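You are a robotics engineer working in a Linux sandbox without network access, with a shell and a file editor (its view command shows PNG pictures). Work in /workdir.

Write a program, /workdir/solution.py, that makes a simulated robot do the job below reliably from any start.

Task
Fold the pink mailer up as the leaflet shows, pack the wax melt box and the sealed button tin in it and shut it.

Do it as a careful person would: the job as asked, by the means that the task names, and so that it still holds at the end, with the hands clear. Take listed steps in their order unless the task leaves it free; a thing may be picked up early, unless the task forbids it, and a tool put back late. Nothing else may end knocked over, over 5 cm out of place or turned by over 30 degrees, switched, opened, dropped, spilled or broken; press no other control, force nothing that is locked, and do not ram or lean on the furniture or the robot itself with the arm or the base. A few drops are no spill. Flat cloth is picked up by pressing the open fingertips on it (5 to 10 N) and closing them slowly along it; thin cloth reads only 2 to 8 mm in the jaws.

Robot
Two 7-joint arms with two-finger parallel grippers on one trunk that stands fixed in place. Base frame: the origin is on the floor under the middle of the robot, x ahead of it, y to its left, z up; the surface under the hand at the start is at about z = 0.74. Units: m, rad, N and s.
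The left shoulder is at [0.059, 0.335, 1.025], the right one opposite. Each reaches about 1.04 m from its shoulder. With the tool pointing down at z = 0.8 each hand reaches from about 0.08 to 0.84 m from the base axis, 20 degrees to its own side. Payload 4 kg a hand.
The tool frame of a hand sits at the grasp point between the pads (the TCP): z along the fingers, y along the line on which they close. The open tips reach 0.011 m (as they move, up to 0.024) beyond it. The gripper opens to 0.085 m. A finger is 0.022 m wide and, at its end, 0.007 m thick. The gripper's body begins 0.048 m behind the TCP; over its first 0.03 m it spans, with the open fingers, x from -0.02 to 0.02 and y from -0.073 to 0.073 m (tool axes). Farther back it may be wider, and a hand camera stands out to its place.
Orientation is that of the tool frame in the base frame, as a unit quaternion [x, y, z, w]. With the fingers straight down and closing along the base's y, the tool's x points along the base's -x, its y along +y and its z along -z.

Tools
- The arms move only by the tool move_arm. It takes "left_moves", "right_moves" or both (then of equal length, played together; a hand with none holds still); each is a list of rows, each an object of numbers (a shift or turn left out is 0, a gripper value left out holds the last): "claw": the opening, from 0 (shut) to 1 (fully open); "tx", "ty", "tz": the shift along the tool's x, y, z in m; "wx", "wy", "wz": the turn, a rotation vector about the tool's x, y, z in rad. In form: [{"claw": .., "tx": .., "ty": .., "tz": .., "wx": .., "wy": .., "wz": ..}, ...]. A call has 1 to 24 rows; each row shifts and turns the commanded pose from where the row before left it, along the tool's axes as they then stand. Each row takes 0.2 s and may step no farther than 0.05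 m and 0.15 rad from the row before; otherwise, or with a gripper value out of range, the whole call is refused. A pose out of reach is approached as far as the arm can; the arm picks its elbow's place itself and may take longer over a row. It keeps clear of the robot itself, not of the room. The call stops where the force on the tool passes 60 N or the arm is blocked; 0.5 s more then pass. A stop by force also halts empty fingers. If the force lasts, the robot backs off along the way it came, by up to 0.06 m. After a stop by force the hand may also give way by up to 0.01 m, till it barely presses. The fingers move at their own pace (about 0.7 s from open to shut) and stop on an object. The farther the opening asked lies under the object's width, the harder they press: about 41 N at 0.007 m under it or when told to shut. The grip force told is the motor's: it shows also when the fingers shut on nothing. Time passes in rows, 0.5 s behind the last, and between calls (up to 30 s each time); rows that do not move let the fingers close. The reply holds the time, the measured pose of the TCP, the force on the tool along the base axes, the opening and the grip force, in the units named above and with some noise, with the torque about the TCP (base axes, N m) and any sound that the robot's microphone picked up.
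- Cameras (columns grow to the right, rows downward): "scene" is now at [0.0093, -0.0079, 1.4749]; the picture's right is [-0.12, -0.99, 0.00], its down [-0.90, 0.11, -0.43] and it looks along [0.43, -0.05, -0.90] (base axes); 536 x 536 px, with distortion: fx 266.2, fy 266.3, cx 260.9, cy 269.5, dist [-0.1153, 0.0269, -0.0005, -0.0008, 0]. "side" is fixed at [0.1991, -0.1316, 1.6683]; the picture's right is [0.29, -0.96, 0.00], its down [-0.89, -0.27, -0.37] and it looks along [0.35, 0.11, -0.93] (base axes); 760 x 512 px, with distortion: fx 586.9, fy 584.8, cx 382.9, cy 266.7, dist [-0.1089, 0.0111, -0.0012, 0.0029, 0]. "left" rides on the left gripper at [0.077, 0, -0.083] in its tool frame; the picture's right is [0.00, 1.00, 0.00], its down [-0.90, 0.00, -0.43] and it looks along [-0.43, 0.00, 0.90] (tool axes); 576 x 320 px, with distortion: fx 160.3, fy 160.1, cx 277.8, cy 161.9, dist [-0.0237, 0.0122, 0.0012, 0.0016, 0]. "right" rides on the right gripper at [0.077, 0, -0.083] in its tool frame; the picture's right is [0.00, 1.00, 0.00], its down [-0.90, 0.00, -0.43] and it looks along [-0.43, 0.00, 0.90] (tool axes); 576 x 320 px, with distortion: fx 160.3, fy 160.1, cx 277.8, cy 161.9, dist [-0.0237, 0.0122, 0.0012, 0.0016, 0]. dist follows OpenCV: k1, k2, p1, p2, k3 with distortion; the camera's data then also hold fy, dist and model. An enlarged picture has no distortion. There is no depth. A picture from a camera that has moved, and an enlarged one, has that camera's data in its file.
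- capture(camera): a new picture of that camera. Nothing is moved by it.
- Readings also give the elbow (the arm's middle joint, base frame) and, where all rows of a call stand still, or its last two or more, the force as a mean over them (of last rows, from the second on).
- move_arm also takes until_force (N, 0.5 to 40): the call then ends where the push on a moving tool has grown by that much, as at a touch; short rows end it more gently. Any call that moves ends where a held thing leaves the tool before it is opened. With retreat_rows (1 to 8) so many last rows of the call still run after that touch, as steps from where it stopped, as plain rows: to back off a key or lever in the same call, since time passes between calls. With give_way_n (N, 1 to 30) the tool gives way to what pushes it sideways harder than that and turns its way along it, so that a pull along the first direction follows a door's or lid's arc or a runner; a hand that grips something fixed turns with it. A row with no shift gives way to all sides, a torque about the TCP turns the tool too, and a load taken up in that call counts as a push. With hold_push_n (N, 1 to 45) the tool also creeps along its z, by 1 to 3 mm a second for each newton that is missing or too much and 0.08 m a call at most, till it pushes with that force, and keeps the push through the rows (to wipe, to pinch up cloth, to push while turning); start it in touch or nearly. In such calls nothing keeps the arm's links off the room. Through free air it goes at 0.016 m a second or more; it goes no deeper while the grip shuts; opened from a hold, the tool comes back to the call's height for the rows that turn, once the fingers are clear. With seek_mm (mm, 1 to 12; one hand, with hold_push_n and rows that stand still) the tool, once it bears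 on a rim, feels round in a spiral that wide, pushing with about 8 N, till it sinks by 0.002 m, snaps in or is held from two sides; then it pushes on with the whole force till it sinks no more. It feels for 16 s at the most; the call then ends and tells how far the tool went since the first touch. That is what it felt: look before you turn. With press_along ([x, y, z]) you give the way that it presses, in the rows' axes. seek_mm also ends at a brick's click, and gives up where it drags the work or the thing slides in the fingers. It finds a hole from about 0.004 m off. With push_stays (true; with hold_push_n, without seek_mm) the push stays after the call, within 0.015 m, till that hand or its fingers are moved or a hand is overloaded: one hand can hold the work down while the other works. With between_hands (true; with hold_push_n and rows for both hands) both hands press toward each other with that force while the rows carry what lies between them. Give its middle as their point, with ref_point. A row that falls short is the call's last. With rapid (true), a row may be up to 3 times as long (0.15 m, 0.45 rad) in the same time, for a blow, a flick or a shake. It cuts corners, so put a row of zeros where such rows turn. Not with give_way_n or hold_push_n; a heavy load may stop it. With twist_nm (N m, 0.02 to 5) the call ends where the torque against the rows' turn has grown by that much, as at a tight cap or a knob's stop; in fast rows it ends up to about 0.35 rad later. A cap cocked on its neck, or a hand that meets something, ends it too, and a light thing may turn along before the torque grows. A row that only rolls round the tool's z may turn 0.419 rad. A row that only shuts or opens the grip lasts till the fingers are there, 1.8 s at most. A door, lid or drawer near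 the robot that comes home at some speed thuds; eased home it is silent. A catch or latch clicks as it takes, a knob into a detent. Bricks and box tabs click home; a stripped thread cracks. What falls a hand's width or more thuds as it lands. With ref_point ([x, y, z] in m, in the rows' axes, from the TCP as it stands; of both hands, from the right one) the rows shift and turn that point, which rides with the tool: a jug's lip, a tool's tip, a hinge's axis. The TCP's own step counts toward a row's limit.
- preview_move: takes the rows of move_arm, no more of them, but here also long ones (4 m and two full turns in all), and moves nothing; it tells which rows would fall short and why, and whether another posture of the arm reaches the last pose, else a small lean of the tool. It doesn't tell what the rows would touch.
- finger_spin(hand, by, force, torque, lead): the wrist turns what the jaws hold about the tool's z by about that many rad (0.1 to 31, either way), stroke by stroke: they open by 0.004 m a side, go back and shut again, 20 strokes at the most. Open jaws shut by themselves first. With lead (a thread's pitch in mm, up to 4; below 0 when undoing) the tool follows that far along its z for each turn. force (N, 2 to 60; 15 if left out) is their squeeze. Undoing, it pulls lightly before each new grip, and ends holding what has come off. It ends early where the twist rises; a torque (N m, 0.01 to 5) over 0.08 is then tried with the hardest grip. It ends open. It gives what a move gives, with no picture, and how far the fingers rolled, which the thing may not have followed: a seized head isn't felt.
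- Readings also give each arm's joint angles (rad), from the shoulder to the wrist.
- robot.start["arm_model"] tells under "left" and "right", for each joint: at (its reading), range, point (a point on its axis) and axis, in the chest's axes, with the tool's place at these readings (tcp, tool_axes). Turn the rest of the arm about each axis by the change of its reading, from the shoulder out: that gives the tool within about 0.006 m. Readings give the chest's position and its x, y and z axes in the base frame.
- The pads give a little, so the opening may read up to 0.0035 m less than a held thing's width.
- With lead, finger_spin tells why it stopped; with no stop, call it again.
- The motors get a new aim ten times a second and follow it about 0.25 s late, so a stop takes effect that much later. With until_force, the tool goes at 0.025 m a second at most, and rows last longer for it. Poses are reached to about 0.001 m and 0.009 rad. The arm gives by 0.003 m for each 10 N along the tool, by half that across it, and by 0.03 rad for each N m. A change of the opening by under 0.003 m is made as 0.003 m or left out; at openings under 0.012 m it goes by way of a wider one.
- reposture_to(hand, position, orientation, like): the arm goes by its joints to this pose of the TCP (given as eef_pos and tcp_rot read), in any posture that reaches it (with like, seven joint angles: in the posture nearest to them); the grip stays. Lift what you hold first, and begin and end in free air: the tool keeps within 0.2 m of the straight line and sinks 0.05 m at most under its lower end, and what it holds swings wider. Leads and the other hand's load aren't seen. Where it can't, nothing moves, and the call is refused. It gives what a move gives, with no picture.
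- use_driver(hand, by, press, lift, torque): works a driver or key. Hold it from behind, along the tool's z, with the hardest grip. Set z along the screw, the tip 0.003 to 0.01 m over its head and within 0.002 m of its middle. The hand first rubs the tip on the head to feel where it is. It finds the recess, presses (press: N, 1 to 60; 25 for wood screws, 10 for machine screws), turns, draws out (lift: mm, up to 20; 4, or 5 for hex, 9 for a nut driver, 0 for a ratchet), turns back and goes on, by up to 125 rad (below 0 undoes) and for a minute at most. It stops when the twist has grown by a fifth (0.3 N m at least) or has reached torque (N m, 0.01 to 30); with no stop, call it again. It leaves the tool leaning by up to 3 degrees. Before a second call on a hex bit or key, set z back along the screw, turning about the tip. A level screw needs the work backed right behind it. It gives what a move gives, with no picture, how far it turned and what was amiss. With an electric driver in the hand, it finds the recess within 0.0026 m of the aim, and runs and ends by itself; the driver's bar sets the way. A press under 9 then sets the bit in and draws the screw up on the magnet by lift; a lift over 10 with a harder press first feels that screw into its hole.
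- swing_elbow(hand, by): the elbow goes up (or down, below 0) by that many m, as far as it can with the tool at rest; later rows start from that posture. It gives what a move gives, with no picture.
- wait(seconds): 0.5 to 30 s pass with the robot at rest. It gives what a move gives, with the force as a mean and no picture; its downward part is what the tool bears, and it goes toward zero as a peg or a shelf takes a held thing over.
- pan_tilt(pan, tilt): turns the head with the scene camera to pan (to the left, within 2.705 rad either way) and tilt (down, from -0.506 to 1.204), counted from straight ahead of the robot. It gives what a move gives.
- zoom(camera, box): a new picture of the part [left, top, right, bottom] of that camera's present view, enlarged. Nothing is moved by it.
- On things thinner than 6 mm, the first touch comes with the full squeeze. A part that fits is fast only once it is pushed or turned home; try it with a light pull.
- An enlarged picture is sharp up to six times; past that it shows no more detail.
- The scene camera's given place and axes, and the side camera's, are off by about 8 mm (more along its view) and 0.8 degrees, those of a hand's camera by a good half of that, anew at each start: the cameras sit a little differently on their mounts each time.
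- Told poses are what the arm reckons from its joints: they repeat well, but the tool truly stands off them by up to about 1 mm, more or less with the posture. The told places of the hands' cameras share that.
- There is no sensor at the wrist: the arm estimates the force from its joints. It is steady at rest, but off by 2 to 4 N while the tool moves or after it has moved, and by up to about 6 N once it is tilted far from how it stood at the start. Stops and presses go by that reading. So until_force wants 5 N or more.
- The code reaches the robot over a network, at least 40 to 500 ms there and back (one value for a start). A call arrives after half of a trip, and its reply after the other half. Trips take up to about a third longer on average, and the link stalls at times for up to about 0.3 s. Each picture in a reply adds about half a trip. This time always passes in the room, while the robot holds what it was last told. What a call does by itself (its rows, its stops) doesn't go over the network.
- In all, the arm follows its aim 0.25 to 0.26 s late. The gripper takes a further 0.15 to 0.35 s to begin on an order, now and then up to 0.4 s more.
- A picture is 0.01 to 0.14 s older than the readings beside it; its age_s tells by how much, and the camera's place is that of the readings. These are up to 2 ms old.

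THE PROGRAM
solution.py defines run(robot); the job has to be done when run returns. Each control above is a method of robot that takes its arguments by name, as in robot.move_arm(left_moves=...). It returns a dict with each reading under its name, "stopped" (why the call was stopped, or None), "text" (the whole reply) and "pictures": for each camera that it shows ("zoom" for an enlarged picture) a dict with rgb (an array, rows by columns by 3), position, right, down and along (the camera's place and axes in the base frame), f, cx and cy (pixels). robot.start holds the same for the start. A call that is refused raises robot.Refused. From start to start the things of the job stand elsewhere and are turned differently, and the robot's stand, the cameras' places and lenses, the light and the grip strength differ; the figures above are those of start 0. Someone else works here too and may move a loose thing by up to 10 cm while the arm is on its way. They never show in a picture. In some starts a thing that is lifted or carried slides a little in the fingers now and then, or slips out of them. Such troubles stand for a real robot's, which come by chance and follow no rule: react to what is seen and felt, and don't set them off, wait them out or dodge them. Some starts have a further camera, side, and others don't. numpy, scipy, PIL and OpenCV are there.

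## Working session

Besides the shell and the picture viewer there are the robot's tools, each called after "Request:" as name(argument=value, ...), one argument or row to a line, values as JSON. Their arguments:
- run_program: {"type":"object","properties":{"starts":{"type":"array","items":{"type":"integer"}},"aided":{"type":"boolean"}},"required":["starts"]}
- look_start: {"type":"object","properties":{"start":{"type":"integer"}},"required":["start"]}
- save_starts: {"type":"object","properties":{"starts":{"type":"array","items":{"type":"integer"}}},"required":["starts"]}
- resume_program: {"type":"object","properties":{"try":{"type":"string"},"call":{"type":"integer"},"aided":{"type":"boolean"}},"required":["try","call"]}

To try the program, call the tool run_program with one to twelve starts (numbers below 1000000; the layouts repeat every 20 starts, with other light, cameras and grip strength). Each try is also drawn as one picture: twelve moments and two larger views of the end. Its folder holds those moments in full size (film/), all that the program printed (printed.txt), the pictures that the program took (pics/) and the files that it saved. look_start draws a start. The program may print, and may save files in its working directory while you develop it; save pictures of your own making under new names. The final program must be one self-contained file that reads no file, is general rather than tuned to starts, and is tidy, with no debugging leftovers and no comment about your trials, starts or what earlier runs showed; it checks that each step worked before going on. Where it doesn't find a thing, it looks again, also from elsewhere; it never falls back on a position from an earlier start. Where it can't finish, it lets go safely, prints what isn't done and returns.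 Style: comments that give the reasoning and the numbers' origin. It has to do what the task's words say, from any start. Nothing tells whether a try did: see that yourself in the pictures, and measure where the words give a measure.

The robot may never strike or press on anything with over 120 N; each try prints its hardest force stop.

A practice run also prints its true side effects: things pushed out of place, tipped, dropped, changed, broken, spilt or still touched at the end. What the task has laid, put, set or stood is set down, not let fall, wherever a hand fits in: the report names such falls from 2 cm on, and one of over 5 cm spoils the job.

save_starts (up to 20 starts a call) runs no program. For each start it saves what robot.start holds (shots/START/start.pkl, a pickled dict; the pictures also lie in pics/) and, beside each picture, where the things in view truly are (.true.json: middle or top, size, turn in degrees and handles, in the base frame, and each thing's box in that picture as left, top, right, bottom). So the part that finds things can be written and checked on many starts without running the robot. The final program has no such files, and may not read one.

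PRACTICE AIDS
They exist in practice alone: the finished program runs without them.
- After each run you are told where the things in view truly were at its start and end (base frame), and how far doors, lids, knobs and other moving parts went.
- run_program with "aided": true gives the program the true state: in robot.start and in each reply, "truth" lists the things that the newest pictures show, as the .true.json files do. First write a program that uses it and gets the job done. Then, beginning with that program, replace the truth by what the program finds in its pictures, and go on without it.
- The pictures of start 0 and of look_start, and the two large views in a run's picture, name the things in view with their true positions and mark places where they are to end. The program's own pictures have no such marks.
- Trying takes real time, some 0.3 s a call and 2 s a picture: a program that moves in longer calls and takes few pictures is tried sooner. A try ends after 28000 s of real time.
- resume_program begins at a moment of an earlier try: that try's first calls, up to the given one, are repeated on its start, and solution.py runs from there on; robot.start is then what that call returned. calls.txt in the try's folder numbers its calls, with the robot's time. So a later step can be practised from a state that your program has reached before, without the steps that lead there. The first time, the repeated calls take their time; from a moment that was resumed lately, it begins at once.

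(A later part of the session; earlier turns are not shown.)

```bash
cd /workdir; ls; ls dev; cat dev/core.py; cat dev/steps.py; cat dev/e1.py; cat dev/mk.sh
```

```text
dev
pics
runs
shots
solution.py
start0
cam.py
core.py
e1.py
geo.py
ik.py
lib0.py
m_scene.png
mk.sh
mont.py
rect.png
rect.py
rep.py
s_back.pkl
steps.py
summ.py
t0.py
t1.py
top.py
v.png
import numpy as np, cv2
from scipy.spatial.transform import Rotation as Rot
np.set_printoptions(precision=1,suppress=True,linewidth=200)
HANDS=('left','right'); OTHER={'left':'right','right':'left'}; SIGN={'left':-1,'right':1}
def sin(d): return np.sin(np.radians(d))
def cos(d): return np.cos(np.radians(d))
def rv(v): return Rot.from_rotvec(v).as_matrix()
def Rx(d): return rv([np.radians(d),0,0])
def Ry(d): return rv([0,np.radians(d),0])
def Rz(d): return rv([0,0,np.radians(d)])
def span(a,b,step): return np.linspace(a,b,max(1,int(np.ceil(abs(b-a)/step)))+1)[1:]
def tipext(w): return 11+np.sqrt(57.5**2-(w/2-5.6)**2)-44
def down(az): return Rz(az)@np.diag([1.,-1,-1])
def T(R=np.eye(3),p=(0,0,0)):
    M=np.eye(4); M[:3,:3]=R; M[:3,3]=p; return M
def about(R,p): return T(R,np.asarray(p,float)-R@p)
inv=np.linalg.inv
def tool(p,R,off=(0,0,0),w=0):
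    """TCP pose with the fingertips' midpoint (+off, tool axes) at p"""
    return T(R,np.asarray(p,float)-R@(np.array([0,0,tipext(w)])+off))
MX=np.diag([-1.,1,1,1]); MY=np.diag([1.,-1,1,1])
def mirror(M,s): return M if s>0 else MX@M@MY
class Bot:
    def __init__(s,robot):
        s.r=robot; s.last=robot.start; s.truth={}; s.upd(robot.start); s.F=np.eye(4)
        s.cmd={h:s.meas(h) for h in HANDS}; s.w={h:s.last[h+'_opening']*1000 for h in HANDS}; s.n=0; s.watch=True
    def upd(s,r):
        s.fresh=[]
        for t in r.get('truth') or []:
            k=t['name'].replace('pink mailer ',''); s.truth[k]=t; s.fresh.append(k)
    def meas(s,h): return T(Rot.from_quat(s.last[h+'_tcp_rot']).as_matrix(),np.array(s.last[h+'_eef_pos'])*1000)
    def at(s,h): return inv(s.F)@s.meas(h)
    def aim(s,h): return inv(s.F)@s.cmd[h]
    def tip(s,h,off=(0,0,0)): return (s.at(h)@np.r_[np.array([0,0,tipext(s.last[h+'_opening']*1000)])+off,1])[:3]
    def force(s,h): return s.F[:3,:3].T@np.array(s.last[h+'_ft_force'])
    def go(s,paths,step=45,turn=8,grip={},tail=0,**kw):
        paths={h:[s.F@M for M in (p if isinstance(p,list) else [p])] for h,p in paths.items()}
        rows={h:[] for h in paths}; cur={h:s.cmd[h] for h in paths}
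        for i in range(max(map(len,paths.values()))):
            tg={h:p[min(i,len(p)-1)] for h,p in paths.items()}
            d={h:(tg[h][:3,3]-cur[h][:3,3],Rot.from_matrix(cur[h][:3,:3].T@tg[h][:3,:3]).as_rotvec()) for h in paths}
            n=max(1,*(int(np.ceil(max(np.linalg.norm(t)/step,np.degrees(np.linalg.norm(w))/(turn if np.hypot(*w[:2])+np.linalg.norm(t)>1e-7 else 23))-1e-6)) for t,w in d.values()))
            for h,(t,w) in d.items():
                for k in range(n):
                    u=(cur[h][:3,:3]@rv(w*k/n)).T@t/n/1000
                    rows[h].append(dict(zip(('tx','ty','tz','wx','wy','wz'),map(float,np.round((*u,*w/n),8)))))
                cur[h]=tg[h]
        for h in paths:
            rows[h]+=[dict(tx=0.) for _ in range(tail)]
            if h in grip: rows[h][0]['claw']=float(np.clip(grip[h]/85,0,1)); s.w[h]=grip[h]
        for i in range(0,len(rows[h]),24):
            r=s.last=s.r.move_arm(**{h+'_moves':rows[h][i:i+24] for h in rows},**kw); s.n+=1
            extra=[l for l in r['text'].split('\n') if l and not l.startswith(('time_s','left_','right_','left joints allow','right joints allow','chest','head','stopped in'))]
            if extra: print('  >>',' | '.join(extra)[:300])
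            if r['stopped']:
                if 'as much as was asked' not in r['stopped']: print('  STOP',r['stopped'][:110])
                break
        for h in paths: s.cmd[h]=s.meas(h) if (r['stopped'] or 'hold_push_n' in kw) else cur[h]
        return r
    def grip(s,**k): return s.go({h:s.aim(h) for h in k},grip=k)
    def press(s,h,n):
        return s.go({h:s.aim(h)},hold_push_n=n,push_stays=True,tail=3,press_along=[float(v) for v in -s.cmd[h][2,:3]])
    def unpress(s,h,up=40):
        M=T(p=(0,0,up))@s.at(h)
        for _ in range(4):
            s.cmd[h]=s.meas(h); s.go({h:M},step=15); s.cmd[h]=s.meas(h)
            if abs(s.at(h)[2,3]-M[2,3])<8: break
    def rep(s,tag='',hs=HANDS):
        print(f"[{s.n} {s.last['time_s']:.0f}s] {tag}",*(f"{h[0]}: tip{s.tip(h)} e{s.at(h)[:3,3]-s.aim(h)[:3,3]} F{s.force(h)} w{s.last[h+'_opening']*1000:.1f}" for h in hs))
        if (type(s.r).__name__=='Rep'): s.upd(s.r.reply(True)); s.r.report(); (s.r.snap() if s.r.pics else 0)
        elif s.watch: s.look()
    def look(s,cam='side',name=None,fit=False):
        r=s.r.capture(camera=cam); s.n+=1; s.upd(r)
        m=s.truth['pink mailer']
        if fit:
            piv={'front wall':(0,-52.6),'back wall':(0,52.6),'left outer wall':(-93.3,0),'right outer wall':(93.3,0)}
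            for n,k in(('left',-1),('right',1)):
                if n+' outer wall' in s.fresh and abs(s.truth[n+' outer wall']['now'])<5: piv[n+' wall top']=(k*158.3,0); piv[n+' inner wall']=(k*165,0)
            A=np.array([(0,0)]+[v for k,v in piv.items() if k in s.fresh],float); B=np.array([m['centre'][:2]]+[s.truth[k]['pivot'][:2] for k in piv if k in s.fresh])*1000
            a=A-A.mean(0);c=B-B.mean(0); th=np.degrees(np.arctan2((a[:,0]*c[:,1]-a[:,1]*c[:,0]).sum()+3000*sin(m['yaw']),(a*c).sum()+3000*cos(m['yaw'])))
            s.F=T(Rz(th),[*(B.mean(0)-Rz(th)[:2,:2]@A.mean(0)),740])
        if not (type(s.r).__name__=='Rep'): print('   mailer',(inv(s.F)@[*np.array(m['centre'])*1000,1])[:3],m['yaw'],m.get('tilt'),{k.replace('right','R').replace('left','L'):s.truth[k]['now'] for k in sorted(s.fresh) if abs(s.truth[k].get('now',0))>1.5})
HZ=1.35
def front_wall(b,X=30):
    RL=Rx(-20)@down(90); R=down(-90); RB=down(180)
    def rim(a,pre): return np.array([X,-52.6-(65-pre)*cos(a),HZ+(65-pre)*sin(a)])
    def edge(a,pre): return tool(rim(a,pre)+[0,-6.5,-2.2],RB)
    def face(a,r=53): return tool([X,-52.6-r*cos(a)-HZ*sin(a),HZ+r*sin(a)-HZ*cos(a)],Rx(np.interp(a,[90,140],[0,15]))@R,(-11,0,0))
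    b.go({'left':[tool([-10,12,200],down(0),w=85),tool([-10,12,60],RL,w=85),tool([-10,12,9],RL,w=85)],'right':[T(p=(100,-30,200))@edge(0,-8),T(p=(0,0,50))@edge(0,-8),T(p=(0,0,10))@edge(0,-8)]},grip={'left':85,'right':0})
    b.go({'left':tool([-12,5,-16],RL,w=85),'right':edge(0,-8)},step=8)
    b.go({'left':T(p=(b.force('left')-[0,4,35])*.55)@b.aim('left'),'right':edge(0,5.5)},step=8); b.rep('hold')
    b.go({'right':[edge(a,5.5) for a in span(0,64,8)]}); b.rep('lifted',('right',))
    if b.truth['front wall']['now']<30: return False
    b.go({'right':[tool([X,-128,52],RB),tool([X,-128,52],R),tool([X,-128,22],R),tool(rim(35,0),R,(-11,0,-14))]+[tool(rim(a,0),R,(-11,0,-14)) for a in span(35,80,15)]})
    b.go({'right':[face(a) for a in (90,*span(90,140,8))]},step=10,tail=8); b.rep('over')
    b.go({'right':[face(100),T(p=(0,-50,20))@face(90),T(p=(100,-50,150))@face(90)]},step=25)
    b.go({'left':T(p=(0,0,110))@b.aim('left')},step=20); b.rep('done',()); return True
def wall_pose(s,x=-30,lean=25):
    """holder's pinch on the front wall"""
    return mirror(T(Ry(-lean)@down(180),[x,-52.6,52]),s)
def take_wall(b,s,rest=75):
    h=OTHER['right' if s>0 else 'left']; P=wall_pose(s)
    Q=about(Rx((90-rest)*.7),[0,-52.6,HZ])@P
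    b.go({h:[Q@T(p=(0,0,-90)),Q@T(p=(0,0,-45)),Q]},grip={h:50})
    b.grip(**{h:0}); b.go({h:P}); b.rep('wall held',(h,))
def back_wall(b,tilt=18,lay=-45,top=144):
    P=wall_pose(1)
    def see(f): return about(Ry(-f),[-110,0,0])
    def roll(d): return about(Rx(d),[0,-52.6,HZ])
    W=T(Ry(90)@down(90),[104,172,HZ])
    def lid(a,l): return about(Rx(a),[0,52.6,HZ])@about(Rx(l),[0,117.6,HZ])
    W0=see(tilt)@W
    b.go({'right':[tool([250,50,220],down(180)),tool([250,172,200],Ry(30)@down(90)),W0@T(p=(0,0,-75))]},grip={'right':50})
    b.go({'left':see(tilt)@roll(8)@P},turn=4); b.rep('see-saw')
    b.go({'right':W0},step=20); b.rep('in'); b.grip(right=0); b.rep('wing held')
    A=span(0,top,8); f=np.interp(A,[0,48],[tilt,0]); l=np.interp(A,[0,56,top],[0,0,lay]); d=np.interp(A,[0,48,90,top],[8,0,0,13])
    L=[see(f[i])@roll(d[i])@P for i in range(len(A))]; Rr=[see(f[i])@lid(A[i],l[i])@W for i in range(len(A))]
    for i,j in((0,6),(6,12),(12,len(A))):
        b.go({'left':L[i:j],'right':Rr[i:j]},turn=8.5,step=20); b.rep(A[j-1])
    b.r.wait(seconds=6)
    A=span(top,86,10); u=np.linspace(0,1,len(A)+1)[1:]
    b.go({'left':[roll(13*(1-v))@P for v in u],'right':[lid(a,lay*(1-.52*v))@W for a,v in zip(A,u)]},turn=8.5)
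    b.grip(right=50); b.go({'right':b.aim('right')@T(p=(0,0,-80))}); b.rep('released')
def run(robot):
    b=Bot(robot); b.look(fit=True); X=30; RB=down(180)
    def rim(a,pre): return np.array([X,-52.6-(65-pre)*cos(a),HZ+(65-pre)*sin(a)])
    def edge(a,pre): return tool(rim(a,pre)+[0,-6.5,-2.2],RB)
    def see(tag):
        b.last=robot.wait(seconds=.5)
        r=robot.zoom(camera='right',box=[230,160,330,216]); b.upd(r)
        print(tag,'tip',b.tip('right'),'e',b.at('right')[:3,3]-b.aim('right')[:3,3],'F',b.force('right'),'w %.1f'%(b.last['right_opening']*1000),b.truth['front wall']['now'],b.truth['back wall']['now'],b.truth['right outer wall']['now'])
    b.go({'right':T(p=(0,0,-1.5))@edge(0,-5)}); see('seat')
    b.go({'right':T(p=(0,0,-.7))@edge(0,7)},step=4); see('pre')
    for a in(6,10,13,16,19,22,26,32):
        b.go({'right':edge(a,7)},step=2); see(a)
        if b.truth['front wall']['now']<2 and a>8: break
cd /workdir; cat dev/core.py dev/steps.py dev/e1.py > solution.py
```

```bash
cd /workdir; cat dev/rep.py; cat dev/t0.py; cat dev/ik.py; cat dev/mont.py; cat dev/cam.py
```

```text
"""my own rough model of mailer + two floating hands, built from measurements"""
import numpy as np, mujoco, cv2, pickle, copy
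from scipy.spatial.transform import Rotation as Rot
from ik import Arm
TH=2.7
def rect(x0,x1,y0,y1): return [(x0,y0),(x1,y0),(x1,y1),(x0,y1)]
def mir(ps,sx=1,sy=1): return [[(x*sx,y*sy) for x,y in p] for p in ps]
P={'base':(None,(0,0),None,0,[rect(-83.5,83.5,-52.6,52.6)]+[q for s in(-1,1) for q in mir([rect(88.5,93.3,-52.6,52.6),rect(83.5,88.5,-52.6,-38),rect(83.5,88.5,-16,16),rect(83.5,88.5,38,52.6)],s)]),
 'front wall':('base',(0,-52.6),(-1,0),180,[rect(-90,-11,-117.5,-52.6),rect(11,90,-117.5,-52.6),rect(-11,11,-106.5,-52.6)]),
 'back wall':('base',(0,52.6),(1,0),180,[rect(-90,90,52.6,117.6)]),
 'lid':('back wall',(0,117.6),(1,0),164,[rect(-82,82,117.6,218.9)]),
 'tuck flap':('lid',(0,218.9),(1,0),153,[[(-76.5,218.9),(76.5,218.9),(76.5,258),(72,269),(60,277),(-60,277),(-72,269),(-76.5,258)]])}
EAR=[(89.9,55),(133,55),(137,59),(137,100),(113,115),(89.9,116.3)]
for n,s in(('left',-1),('right',1)):
    P[n+' front ear']=('front wall',(s*89.9,-85.8),(0,-s),61,mir([EAR],s,-1)); P[n+' back ear']=('back wall',(s*89.9,85.8),(0,-s),61,mir([EAR],s))
    P[n+' outer wall']=('base',(s*93.3,0),(0,-s),105,mir([[(93.3,-51),(99,-53),(158.3,-53),(158.3,53),(99,53),(93.3,51)]],s))
    P[n+' wall top']=(n+' outer wall',(s*158.3,0),(0,-s),98,mir([rect(158.3,165,-49,49)],s))
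    P[n+' inner wall']=(n+' wall top',(s*165,0),(0,-s),98,mir([[(165,-49),(227,-46.5),(227,46.5),(165,49)]]+[[(227,c-10),(230,c-8),(230,c+8),(227,c+10)] for c in(-27,27)],s))
    P[n+' lid wing']=('lid',(s*82,166.8),(0,-s),93,mir([[(82,120),(100,125),(112,135),(136,165),(136,193),(82,213)]],s))
def f(v): return ' '.join('%.5f'%x for x in v)
def mm(*v): return f(np.array(v)/1000)
def hand(h):
    def link(n,a,b,t,w):
        a=np.array(a,float);b=np.array(b,float);d=b-a;L=np.hypot(*d);c=(a+b)/2
        return f'<geom name="{h}.{n}" class="h" type="box" pos="{mm(0,*c)}" size="{mm(w,t/2,L/2+t/3)}" euler="{-np.arctan2(d[0],d[1])} 0 0"/>'
    x=f'<body name="{h}" gravcomp="1"><freejoint name="{h}"/><inertial pos="0 0 0" mass="2" diaginertia=".03 .03 .03"/>'
    x+=f'<geom name="{h}.body" class="h" type="cylinder" pos="{mm(0,0,-108)}" size="{mm(39,33)}"/><geom name="{h}.palm" class="h" type="box" pos="{mm(0,0,-78)}" size="{mm(30,32,14)}"/>'
    x+=f'<geom name="{h}.wrist" class="h" type="capsule" fromto="{mm(0,0,-180,0,0,-310)}" size=".044" rgba=".8 .8 .8 1"/><geom name="{h}.vis" class="h" type="box" pos="{mm(58,0,-160)}" size="{mm(16,47,16)}" rgba=".8 .8 .8 1"/>'
    x+=f'<geom name="{h}.cam" class="h" type="box" pos="{mm(82,0,-94)}" size="{mm(14,14,12)}" euler="0 -.44 0"/><geom name="{h}.stalk" class="h" type="capsule" fromto="{mm(35,0,-100,80,0,-95)}" size=".005"/>'
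    for k,e in(('a',0),('b',np.pi)):
        x+=f'<body euler="0 0 {e}" pos="{mm(0,0,-138.4)}" gravcomp="1"><body pos="{mm(0,30.6,54.9)}" gravcomp="1"><joint name="{h}{k}o" class="f"/>'+link(k+'drv',(0,0),(31.5,-4.1),13,12)+link(k+'cpl',(31.5,-4.1),(37.6,43.5),12,13.5)+'</body>'
        x+=f'<body pos="{mm(0,13.2,60.9)}" gravcomp="1"><joint name="{h}{k}" class="f"/>'+link(k+'link',(0,0),(37,44),11,19.5)
        x+=f'<body pos="{mm(0,37,44)}" gravcomp="1"><joint name="{h}{k}f" class="f"/><geom name="{h}.{k}fol" class="h" type="mesh" mesh="fol"/><geom name="{h}.{k}pad" class="h" type="box" pos="{mm(0,-4.4,25.75)}" size="{mm(11,3.1,18.75)}" rgba=".4 .4 .4 1"/></body></body></body>'
    return x+'</body>'
def build(mu_t,mu_c,mu_f,items):
    A='<mesh name="fol" vertex="%s"/>'%' '.join(mm(s*w,y,z) for s in(-1,1) for y,z,w in((-4,-4,12.5),(-4,37,11),(4.8,36.5,11),(5,12,11),(9,5,12.5),(22,-4,12.5),(21,-11,12.5)))
    A=A.replace('XX','')
    A='<mesh name="fol" vertex="%s"/>'%' '.join(mm(s*w,y,z) for s in(-1,1) for y,z,w in((-4,8,11),(-4,37,11),(3.5,36.5,11),(5,34,11),(5,8,11)))
    A+='<mesh name="fol2" vertex="%s"/>'%' '.join(mm(s*w,y,z) for s in(-1,1) for y,z,w in((-4,-4,12.5),(-4,10,11),(5,12,11),(22,-4,12.5),(21,-11,12.5)))
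    def body(n):
        nonlocal A
        par,piv,ax,L,polys=P[n]; pp=P[par][1] if par else (0,0)
        x=f'<body name="{n}" pos="{mm(piv[0]-pp[0],piv[1]-pp[1],0)}">'+(f'<joint name="{n}" axis="{ax[0]} {ax[1]} 0" damping="{L*6e-5}" armature="2e-5"/>' if par else '<freejoint name="base"/>')
        for i,p in enumerate(polys):
            A+=f'<mesh name="{n}{i}" vertex="%s"/>'%' '.join(mm(u-piv[0],v-piv[1],z) for u,v in p for z in(-TH/2,TH/2))
            x+=f'<geom name="{n}#{i}" type="mesh" mesh="{n}{i}" density="165" friction="{mu_c}" rgba=".9 .5 .55 1"/>'
        return x+''.join(body(k) for k in P if P[k][0]==n)+'</body>'
    B=body('base'); H=''
    for h in('left','right'):
        t=hand(h)
        for k in'ab': t=t.replace(f'<geom name="{h}.{k}fol"',f'<geom name="{h}.{k}heel" class="h" type="mesh" mesh="fol2"/><geom name="{h}.{k}fol"')
        H+=t
    I='<body name="wax melt box"><freejoint name="wax"/><geom name="wax#" type="box" size=".039 .018 .0085" mass=".04" friction=".5" rgba=".5 .2 .7 1"/></body><body name="sealed button tin"><freejoint name="tin"/><geom name="tin#" type="cylinder" size=".024 .0085" mass=".04" friction=".5" rgba=".1 .6 .6 1"/></body>'
    E=''.join(f'<joint joint1="{h}{k}o" joint2="{h}{k}" solref=".003 1" solimp=".99 .999 .001"/><joint joint1="{h}{k}f" joint2="{h}{k}" polycoef="0 -1 0 0 0" solref=".003 1" solimp=".99 .999 .001"/>' for h in('left','right') for k in'ab')+''.join(f'<joint joint1="{h}a" joint2="{h}b" solref=".003 1" solimp=".99 .999 .001"/>' for h in('left','right'))
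    U=''.join(f'<position name="{h}" joint="{h}a" kp="50" kv="1.5" forcerange="-4.6 4.6"/>' for h in('left','right'))
    x=f'''<mujoco><compiler angle="radian"/><option timestep=".001" integrator="implicitfast" cone="elliptic" impratio="10"/>
<default><geom solref=".003 1" solimp=".97 .995 .001"/><default class="h"><geom friction="{mu_f}" rgba=".2 .2 .2 1" mass=".02" contype="2" conaffinity="1"/></default><default class="f"><joint axis="1 0 0" armature=".003" damping=".05"/></default></default>
<asset>{A}</asset><worldbody><geom name="table" type="plane" size="2 2 1" pos="0 0 .74" friction="{mu_t}" priority="1" rgba=".5 .65 .8 1"/>{B}{H}{I}</worldbody><equality>{E}</equality><actuator>{U}</actuator></mujoco>'''
    m=mujoco.MjModel.from_xml_string(x)
        n=m.geom(g).name
        if n.startswith('left.'): m.geom_contype[g]=2; m.geom_conaffinity[g]=5
        if n.startswith('right.'): m.geom_contype[g]=4; m.geom_conaffinity[g]=3
        gs=[g for g in range(m.ngeom) if m.geom_bodyid[g]==b]
        if gs: m.body_contype[b]=np.bitwise_or.reduce(m.geom_contype[gs]); m.body_conaffinity[b]=np.bitwise_or.reduce(m.geom_conaffinity[gs])
    return m
Q0=np.arctan2(37,44)
def q_of(w): return Q0-np.arcsin(np.clip((w*500-5.7)/57.5,-1,1))
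def w_of(q): return (57.5*np.sin(Q0-q)+5.7)/500
class Refused(Exception): pass
class Rep:
    Refused=Refused
    def __init__(s,xy=(.43,0),yaw=-90,ang={},k=.28/180,keep=.6,y=12,mu_t=.3,mu_c=.4,mu_f=.75,log=True):
        s.m=m=build(mu_t,mu_c,mu_f,0); s.d=d=mujoco.MjData(m); s.keep=keep; s.y=np.radians(y); s.log=log
        s.N=[n for n in P if n!='base']; s.ja=np.array([m.joint(n).qposadr[0] for n in s.N])
        for n in s.N: m.jnt_stiffness[m.joint(n).id]=k*P[n][3]
        s.rest=np.radians([ang.get(n,0) for n in s.N]); s.anchor=np.zeros(len(s.N)); s.dir=np.sign(s.rest); s.held=np.zeros(len(s.N))
        d.qpos[s.ja]=s.rest
        d.joint('base').qpos[:]=[*xy,.74+TH/2000,np.cos(np.radians(yaw/2)),0,0,np.sin(np.radians(yaw/2))]
        d.joint('wax').qpos[:3]=[.64,.25,.7485]; d.joint('tin').qpos[:3]=[.6,-.3,.7485]
        R=np.diag([-1.,1,-1]); s.cmd={'left':[np.array([.43,.27,1.05]),R],'right':[np.array([.45,-.27,1.05]),R]}; s.claw={'left':1.,'right':1.}; s.w={'left':.085,'right':.085}
        for h in s.cmd: d.joint(h).qpos[:]=[*s.cmd[h][0],0,0,1,0]
        s.arm={h:Arm(h) for h in s.cmd}; [(s.arm[h].track(*s.cmd[h],n=20),s.arm[h].note()) for h in s.cmd]; s.F={h:np.zeros(3) for h in s.cmd}; s.stay={}; s.con={}; s.frames=[]; s.film=None
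        mujoco.mj_forward(m,d); s.run(.2,{}); s.start=s.reply(True)
    def save(s): return copy.deepcopy({k:v for k,v in s.__dict__.items() if k not in('m','d')}),s.d.qpos.copy(),s.d.time
    def load(s,st):
        s.__dict__.update(copy.deepcopy(st[0])); s.d.qpos[:]=st[1]; s.d.qvel[:]=0; s.d.time=st[2]; mujoco.mj_forward(s.m,s.d); s.run(.02,{}); s.start=s.reply(True)
    def run(s,T,tg,until=None):
        m,d=s.m,s.d; n=max(1,int(round(T/.004))); c0={h:list(s.cmd[h]) for h in tg}
        dw={h:Rot.from_matrix(c0[h][1].T@tg[h][1]).as_rotvec() for h in tg}
        Rs={h:c0[h][1]@Rot.from_rotvec(np.outer(np.arange(1,n+1)/n,dw[h])).as_matrix() for h in tg}
        for i in range(n):
            for j,h in enumerate(('left','right')):
                v=np.zeros(3)
                if h in tg: s.cmd[h]=[c0[h][0]+(tg[h][0]-c0[h][0])*(i+1)/n,Rs[h][i]]; v=(tg[h][0]-c0[h][0])/T
                b=d.body(h); R=b.xmat.reshape(3,3); e=s.cmd[h][0]-b.xpos; q=d.joint(h).qvel
                E=s.cmd[h][1]@R.T; er=np.array([E[2,1]-E[1,2],E[0,2]-E[2,0],E[1,0]-E[0,1]])/2
                F=1900*e+130*(v-q[:3]); s.F[h]=.9*s.F[h]-.1*F
                d.xfrc_applied[b.id]=[*F,*(33*er-2*(R@q[3:]-(s.cmd[h][1]@dw[h]/T if h in tg else 0)))]
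                s.w[h]+=np.clip(s.claw[h]*.085-(.007 if s.claw[h]==0 else 0)-s.w[h],-.0005,.0005); d.ctrl[j]=q_of(s.w[h])
            th=d.qpos[s.ja]; e=th-s.rest; on=np.abs(e)>s.y; sg=np.sign(e)
            flip=on&(sg!=s.dir); s.anchor[flip]=s.rest[flip]; s.dir[flip]=sg[flip]; s.held[flip]=0
            new=s.anchor+s.keep*(1+.1*s.held)*(th-s.anchor-sg*s.y); up=on&((new-s.rest)*sg>0)
            near=on&((s.anchor+s.keep*1.1*(th-s.anchor-sg*s.y)-s.rest)*sg>0)
            s.held[near]=np.minimum(1,s.held[near]+.004/8); s.rest[up]=new[up]; m.qpos_spring[s.ja]=s.rest
            mujoco.mj_step(m,d,4)
            if s.log and i%5==0: s.contacts()
            if s.film and d.time>=s.film[0]: s.film[0]+=s.film[1]; s.snap()
            for h in tg:
                if np.linalg.norm(s.F[h])>60: return 'force'
                if until and h in until[1]:
                    u=tg[h][0]-c0[h][0]
                    if np.linalg.norm(u)>1e-6 and -(s.F[h]-until[1][h])@u/np.linalg.norm(u)>until[0]: return 'the push grew by as much as was asked'
    def contacts(s):
        m,d=s.m,s.d; F=np.zeros(6); acc={}
        for i in range(d.ncon):
            a,b=sorted((m.geom(d.contact[i].geom1).name.split('#')[0],m.geom(d.contact[i].geom2).name.split('#')[0]),key=lambda n:'.' not in n)
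            if '.' not in a and 'table' in(a,b): continue
            mujoco.mj_contactForce(m,d,i,F); acc[a,b]=acc.get((a,b),0)+F[0]
        for k,v in acc.items(): s.con[k]=max(s.con.get(k,0),v)
    def report(s,lim=.4):
        sh=lambda n:n.replace('right','R').replace('left','L').replace(' wall','').replace(' ','')
        o=', '.join(f'{sh(a)}-{sh(b)} {v:.0f}' for (a,b),v in sorted(s.con.items()) if v>lim); s.con={}
        print('    C:',o,*[f'[{h}{n}]' for h in s.arm if (n:=s.arm[h].note())]); print('    A:',', '.join(f'{sh(n)} {np.degrees(s.d.qpos[a]):.0f}/{np.degrees(r):.0f}' for n,a,r in zip(s.N,s.ja,s.rest) if max(abs(s.d.qpos[a]),abs(r))>.03),'| base',np.round(s.d.body('base').xpos*1000,1),np.round(Rot.from_matrix(s.d.body('base').xmat.reshape(3,3)).as_euler('ZYX',degrees=True),1))
    def reply(s,truth=False,stopped=None):
        d=s.d; r=dict(stopped=stopped,text='',time_s=d.time,pictures={})
        for h in s.cmd:
            r[h+'_eef_pos']=d.body(h).xpos.copy(); r[h+'_tcp_rot']=d.body(h).xquat[[1,2,3,0]].copy(); r[h+'_ft_force']=s.F[h].copy(); r[h+'_opening']=max(0,w_of(d.joint(h+'a').qpos[0]))
        if truth:
            R=d.body('base').xmat.reshape(3,3)
            r['truth']=[dict(name='pink mailer',centre=d.body('base').xpos.copy(),yaw=np.degrees(np.arctan2(R[1,0],R[0,0])))]+[dict(name='pink mailer '+n,now=round(float(np.degrees(d.qpos[a])),1),pivot=d.body(n).xpos.copy()) for n,a in zip(s.N,s.ja)]
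            for n in('wax melt box','sealed button tin'):
                R=d.body(n).xmat.reshape(3,3); r['truth'].append(dict(name=n,centre=d.body(n).xpos.copy(),yaw=np.degrees(np.arctan2(R[1,0],R[0,0]))))
        return r
    def capture(s,**k): s.run(.1,{}); return s.reply(True)
    zoom=capture
    def wait(s,seconds): s.run(seconds,{}); return s.reply()
    def move_arm(s,left_moves=None,right_moves=None,until_force=None,hold_push_n=None,push_stays=False,press_along=None):
        rows={h:r for h,r in(('left',left_moves),('right',right_moves)) if r}; st=None; F0={h:s.F[h].copy() for h in rows}
        if hold_push_n:
            for _ in range(200):
                tg={}
                for h in rows:
                    u=s.cmd[h][1]@np.array(press_along or[0,0,1.]); miss=hold_push_n+s.F[h]@u; tg[h]=(s.cmd[h][0]+u*np.clip(miss*1e-4,-.001,.001),s.cmd[h][1])
                s.run(.04,tg)
                if abs(miss)<1: break
        for i in range(len(next(iter(rows.values())))):
            tg={}; T=.2
            for h in rows:
                r=rows[h][i]; t=np.array([r.get(k,0) for k in('tx','ty','tz')]); w=np.array([r.get(k,0) for k in('wx','wy','wz')])
                if np.linalg.norm(t)>.0501 or np.linalg.norm(w)>(.1501 if np.hypot(*w[:2])+np.linalg.norm(t)>1e-7 else .42): raise Refused('row too long')
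                if 'claw' in r:
                    if not t.any() and not w.any(): T=max(T,.2+abs(r['claw']-s.claw[h])*.7)
                    s.claw[h]=r['claw']
                tg[h]=(s.cmd[h][0]+s.cmd[h][1]@t,s.cmd[h][1]@Rot.from_rotvec(w).as_matrix())
                if s.log: s.arm[h].track(*tg[h])
                if until_force: T=max(T,np.linalg.norm(t)/.025)
            st=s.run(T,tg,(until_force,F0) if until_force else None)
            if st:
                for h in rows: s.cmd[h]=[s.d.body(h).xpos.copy(),s.d.body(h).xmat.reshape(3,3).copy()]
                break
        s.run(.25,{}); return s.reply(stopped=st)
    def view(s,az,el,at=(0,10,60),span=440,W=300,H=250):
        m,d=s.m,s.d; az,el=np.radians([az,el]); M=Rot.from_euler('z',-90,degrees=True).as_matrix()
        u=M@np.array([np.cos(el)*np.cos(az),np.cos(el)*np.sin(az),np.sin(el)]); c=np.array([*d.body('base').xpos[:2],.74])+M@np.array(at)/1000
        r=np.cross([0,0,1],u); r/=np.linalg.norm(r); v=np.cross(u,r); D=1.5; o=c+u*D
        X,Y=np.meshgrid((np.arange(W)-W/2)*span/W/1000,(H/2-np.arange(H))*span/W/1000)
        vec=(-u*D+X[...,None]*r+Y[...,None]*v).reshape(-1,3); vec/=np.linalg.norm(vec,axis=1)[:,None]
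        g=np.zeros(W*H,np.int32); t=np.zeros(W*H); nr=np.zeros(W*H*3)
        gi=np.zeros(1,np.int32); ni=np.zeros(3)
        for i in range(W*H): mujoco.mj_ray(m,d,o,vec[i],None,1,-1,gi,ni); g[i]=gi[0]; nr[3*i:3*i+3]=ni
        sh=.55+.45*np.abs(nr.reshape(-1,3)@(u*.6+v*.64+r*.48)); im=(m.geom_rgba[g,:3]*sh[:,None]*255+20).clip(0,255).reshape(H,W,3)
        b=m.geom_bodyid[g].reshape(H,W); im[(b!=np.roll(b,1,0))|(b!=np.roll(b,1,1))]*=.45
        return im[:,:,::-1].astype(np.uint8).copy()
    cam=dict(az=-40,el=25); pics=True
    def snap(s,**k):
        im=s.view(**{**s.cam,**k}); cv2.putText(im,'%.1f'%s.d.time,(4,14),0,.45,(255,255,255)); s.frames.append(im)
    def sheet(s,name='dev/v.png',cols=4):
        fr=s.frames+[s.frames[0]*0]*(-len(s.frames)%cols); cv2.imwrite(name,np.vstack([np.hstack(fr[i:i+cols]) for i in range(0,len(fr),cols)])); s.frames=[]
import sys; sys.path.insert(0,'dev')
from rep import Rep
for f in('core','steps','e1'): exec(open(f'dev/{f}.py').read())
r=Rep(); r.pics=False; run(r)
import numpy as np, pickle
from scipy.spatial.transform import Rotation as Rot
S=pickle.load(open('/workdir/shots/0/start.pkl','rb'))
def rod(a,t):
    K=np.array([[0,-a[2],a[1]],[a[2],0,-a[0]],[-a[1],a[0],0]]); return np.eye(3)+np.sin(t)*K+(1-np.cos(t))*K@K
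class Arm:
    def __init__(s,h):
        m=S['arm_model'][h]; s.at=np.array(m['at']); s.lim=np.array(m['range']); s.pt=np.array(m['point'])+[0,0,1.025]; s.ax=np.array(m['axis']); s.ax/=np.linalg.norm(s.ax,axis=1)[:,None]
        s.tcp=np.array(m['tcp'])+[0,0,1.025]; s.R=np.array(m['tool_axes']).T; s.q=s.at.copy(); s.lo=s.q.copy(); s.hi=s.q.copy(); s.err=0
    def fk(s,q):
        R=np.eye(3);t=np.zeros(3);A=[];Pp=[]
        for i in range(7):
            A.append(R@s.ax[i]);Pp.append(R@s.pt[i]+t); r=rod(s.ax[i],q[i]-s.at[i]); t=t+R@(s.pt[i]-r@s.pt[i]); R=R@r
        return R@s.tcp+t,R@s.R,np.array(A),np.array(Pp)
    def track(s,p,R,n=4):
        for _ in range(n):
            p0,R0,A,Pp=s.fk(s.q); e=np.r_[p-p0,.3*Rot.from_matrix(R@R0.T).as_rotvec()]; J=np.vstack([np.cross(A,p0-Pp).T,.3*A.T])
            Ji=J.T@np.linalg.inv(J@J.T+1e-4*np.eye(6)); u=(s.q-s.lim.mean(1))/(np.ptp(s.lim,axis=1)/2)
            g=-.3*u**9; g[2]+=.05*(-.9-s.q[2])
            s.q=np.clip(s.q+np.clip(Ji@e+(np.eye(7)-Ji@J)@g,-.3,.3),s.lim[:,0],s.lim[:,1])
        s.err=max(s.err,np.linalg.norm(e)); s.lo=np.minimum(s.lo,s.q); s.hi=np.maximum(s.hi,s.q)
    def note(s):
        o=''.join(f' j{i+1}={v:.2f}' for i in range(7) for v,l in((s.lo[i],s.lim[i,0]),(s.hi[i],s.lim[i,1])) if abs(v-l)<.2)+(f' ERR{s.err*1000:.0f}' if s.err>.004 else '')
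        s.lo=s.q.copy(); s.hi=s.q.copy(); s.err=0; return o
"""mont.py RUN CAM [first last] : crops round the mailer of a run's pictures"""
import sys,glob,json,cv2,numpy as np
sys.path.insert(0,'/workdir/dev'); from cam import project
run=sorted(glob.glob(f'/workdir/runs/{sys.argv[1]}*'))[-1]; fs=sorted(glob.glob(f'{run}/pics/*_{sys.argv[2]}.png'))
sl=eval('np.s_['+sys.argv[3]+']') if len(sys.argv)>3 else np.s_[:]
fs=fs[sl] if isinstance(sl,slice) else [fs[i] for i in sl]; S=int(sys.argv[4]) if len(sys.argv)>4 else 320; out=[]
for f in fs:
    im=cv2.imread(f); j=json.load(open(f[:-3]+'json'))
    if sys.argv[2] in('side','scene'):
        u=project(j,np.array([.45,-.03,.8])); r=int(j['f']*.27 if sys.argv[2]=='side' else j['f']*.35); im=cv2.getRectSubPix(im,(2*r,2*r),tuple(map(float,u)))
    im=cv2.resize(im,(S,int(S*im.shape[0]/im.shape[1])),interpolation=cv2.INTER_AREA); cv2.putText(im,f.split('/')[-1][:3],(3,14),0,.5,(0,255,255),1); out.append(im)
c=max(1,min(len(out),1300//S)); H=max(o.shape[0] for o in out); out=[np.pad(o,((0,H-o.shape[0]),(0,0),(0,0))) for o in out]; out+=[out[0]*0]*(-len(out)%c)
cv2.imwrite('/workdir/dev/v.png',np.vstack([np.hstack(out[i:i+c]) for i in range(0,len(out),c)]))
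import numpy as np, cv2
def project(p,P):
    d=P-np.array(p['position']); z=d@np.array(p['along']); z=np.maximum(z,1e-3)
    x=d@np.array(p['right'])/z; y=d@np.array(p['down'])/z
    k=p.get('dist')
    if k is not None:
        r2=np.minimum(x*x+y*y,4); g=1+k[0]*r2+k[1]*r2*r2
        x,y=x*g+2*k[2]*x*y+k[3]*(r2+2*x*x),y*g+k[2]*(r2+2*y*y)+2*k[3]*x*y
    return np.stack([x*p['f']+p['cx'],y*p.get('fy',p['f'])+p['cy']],-1)
```

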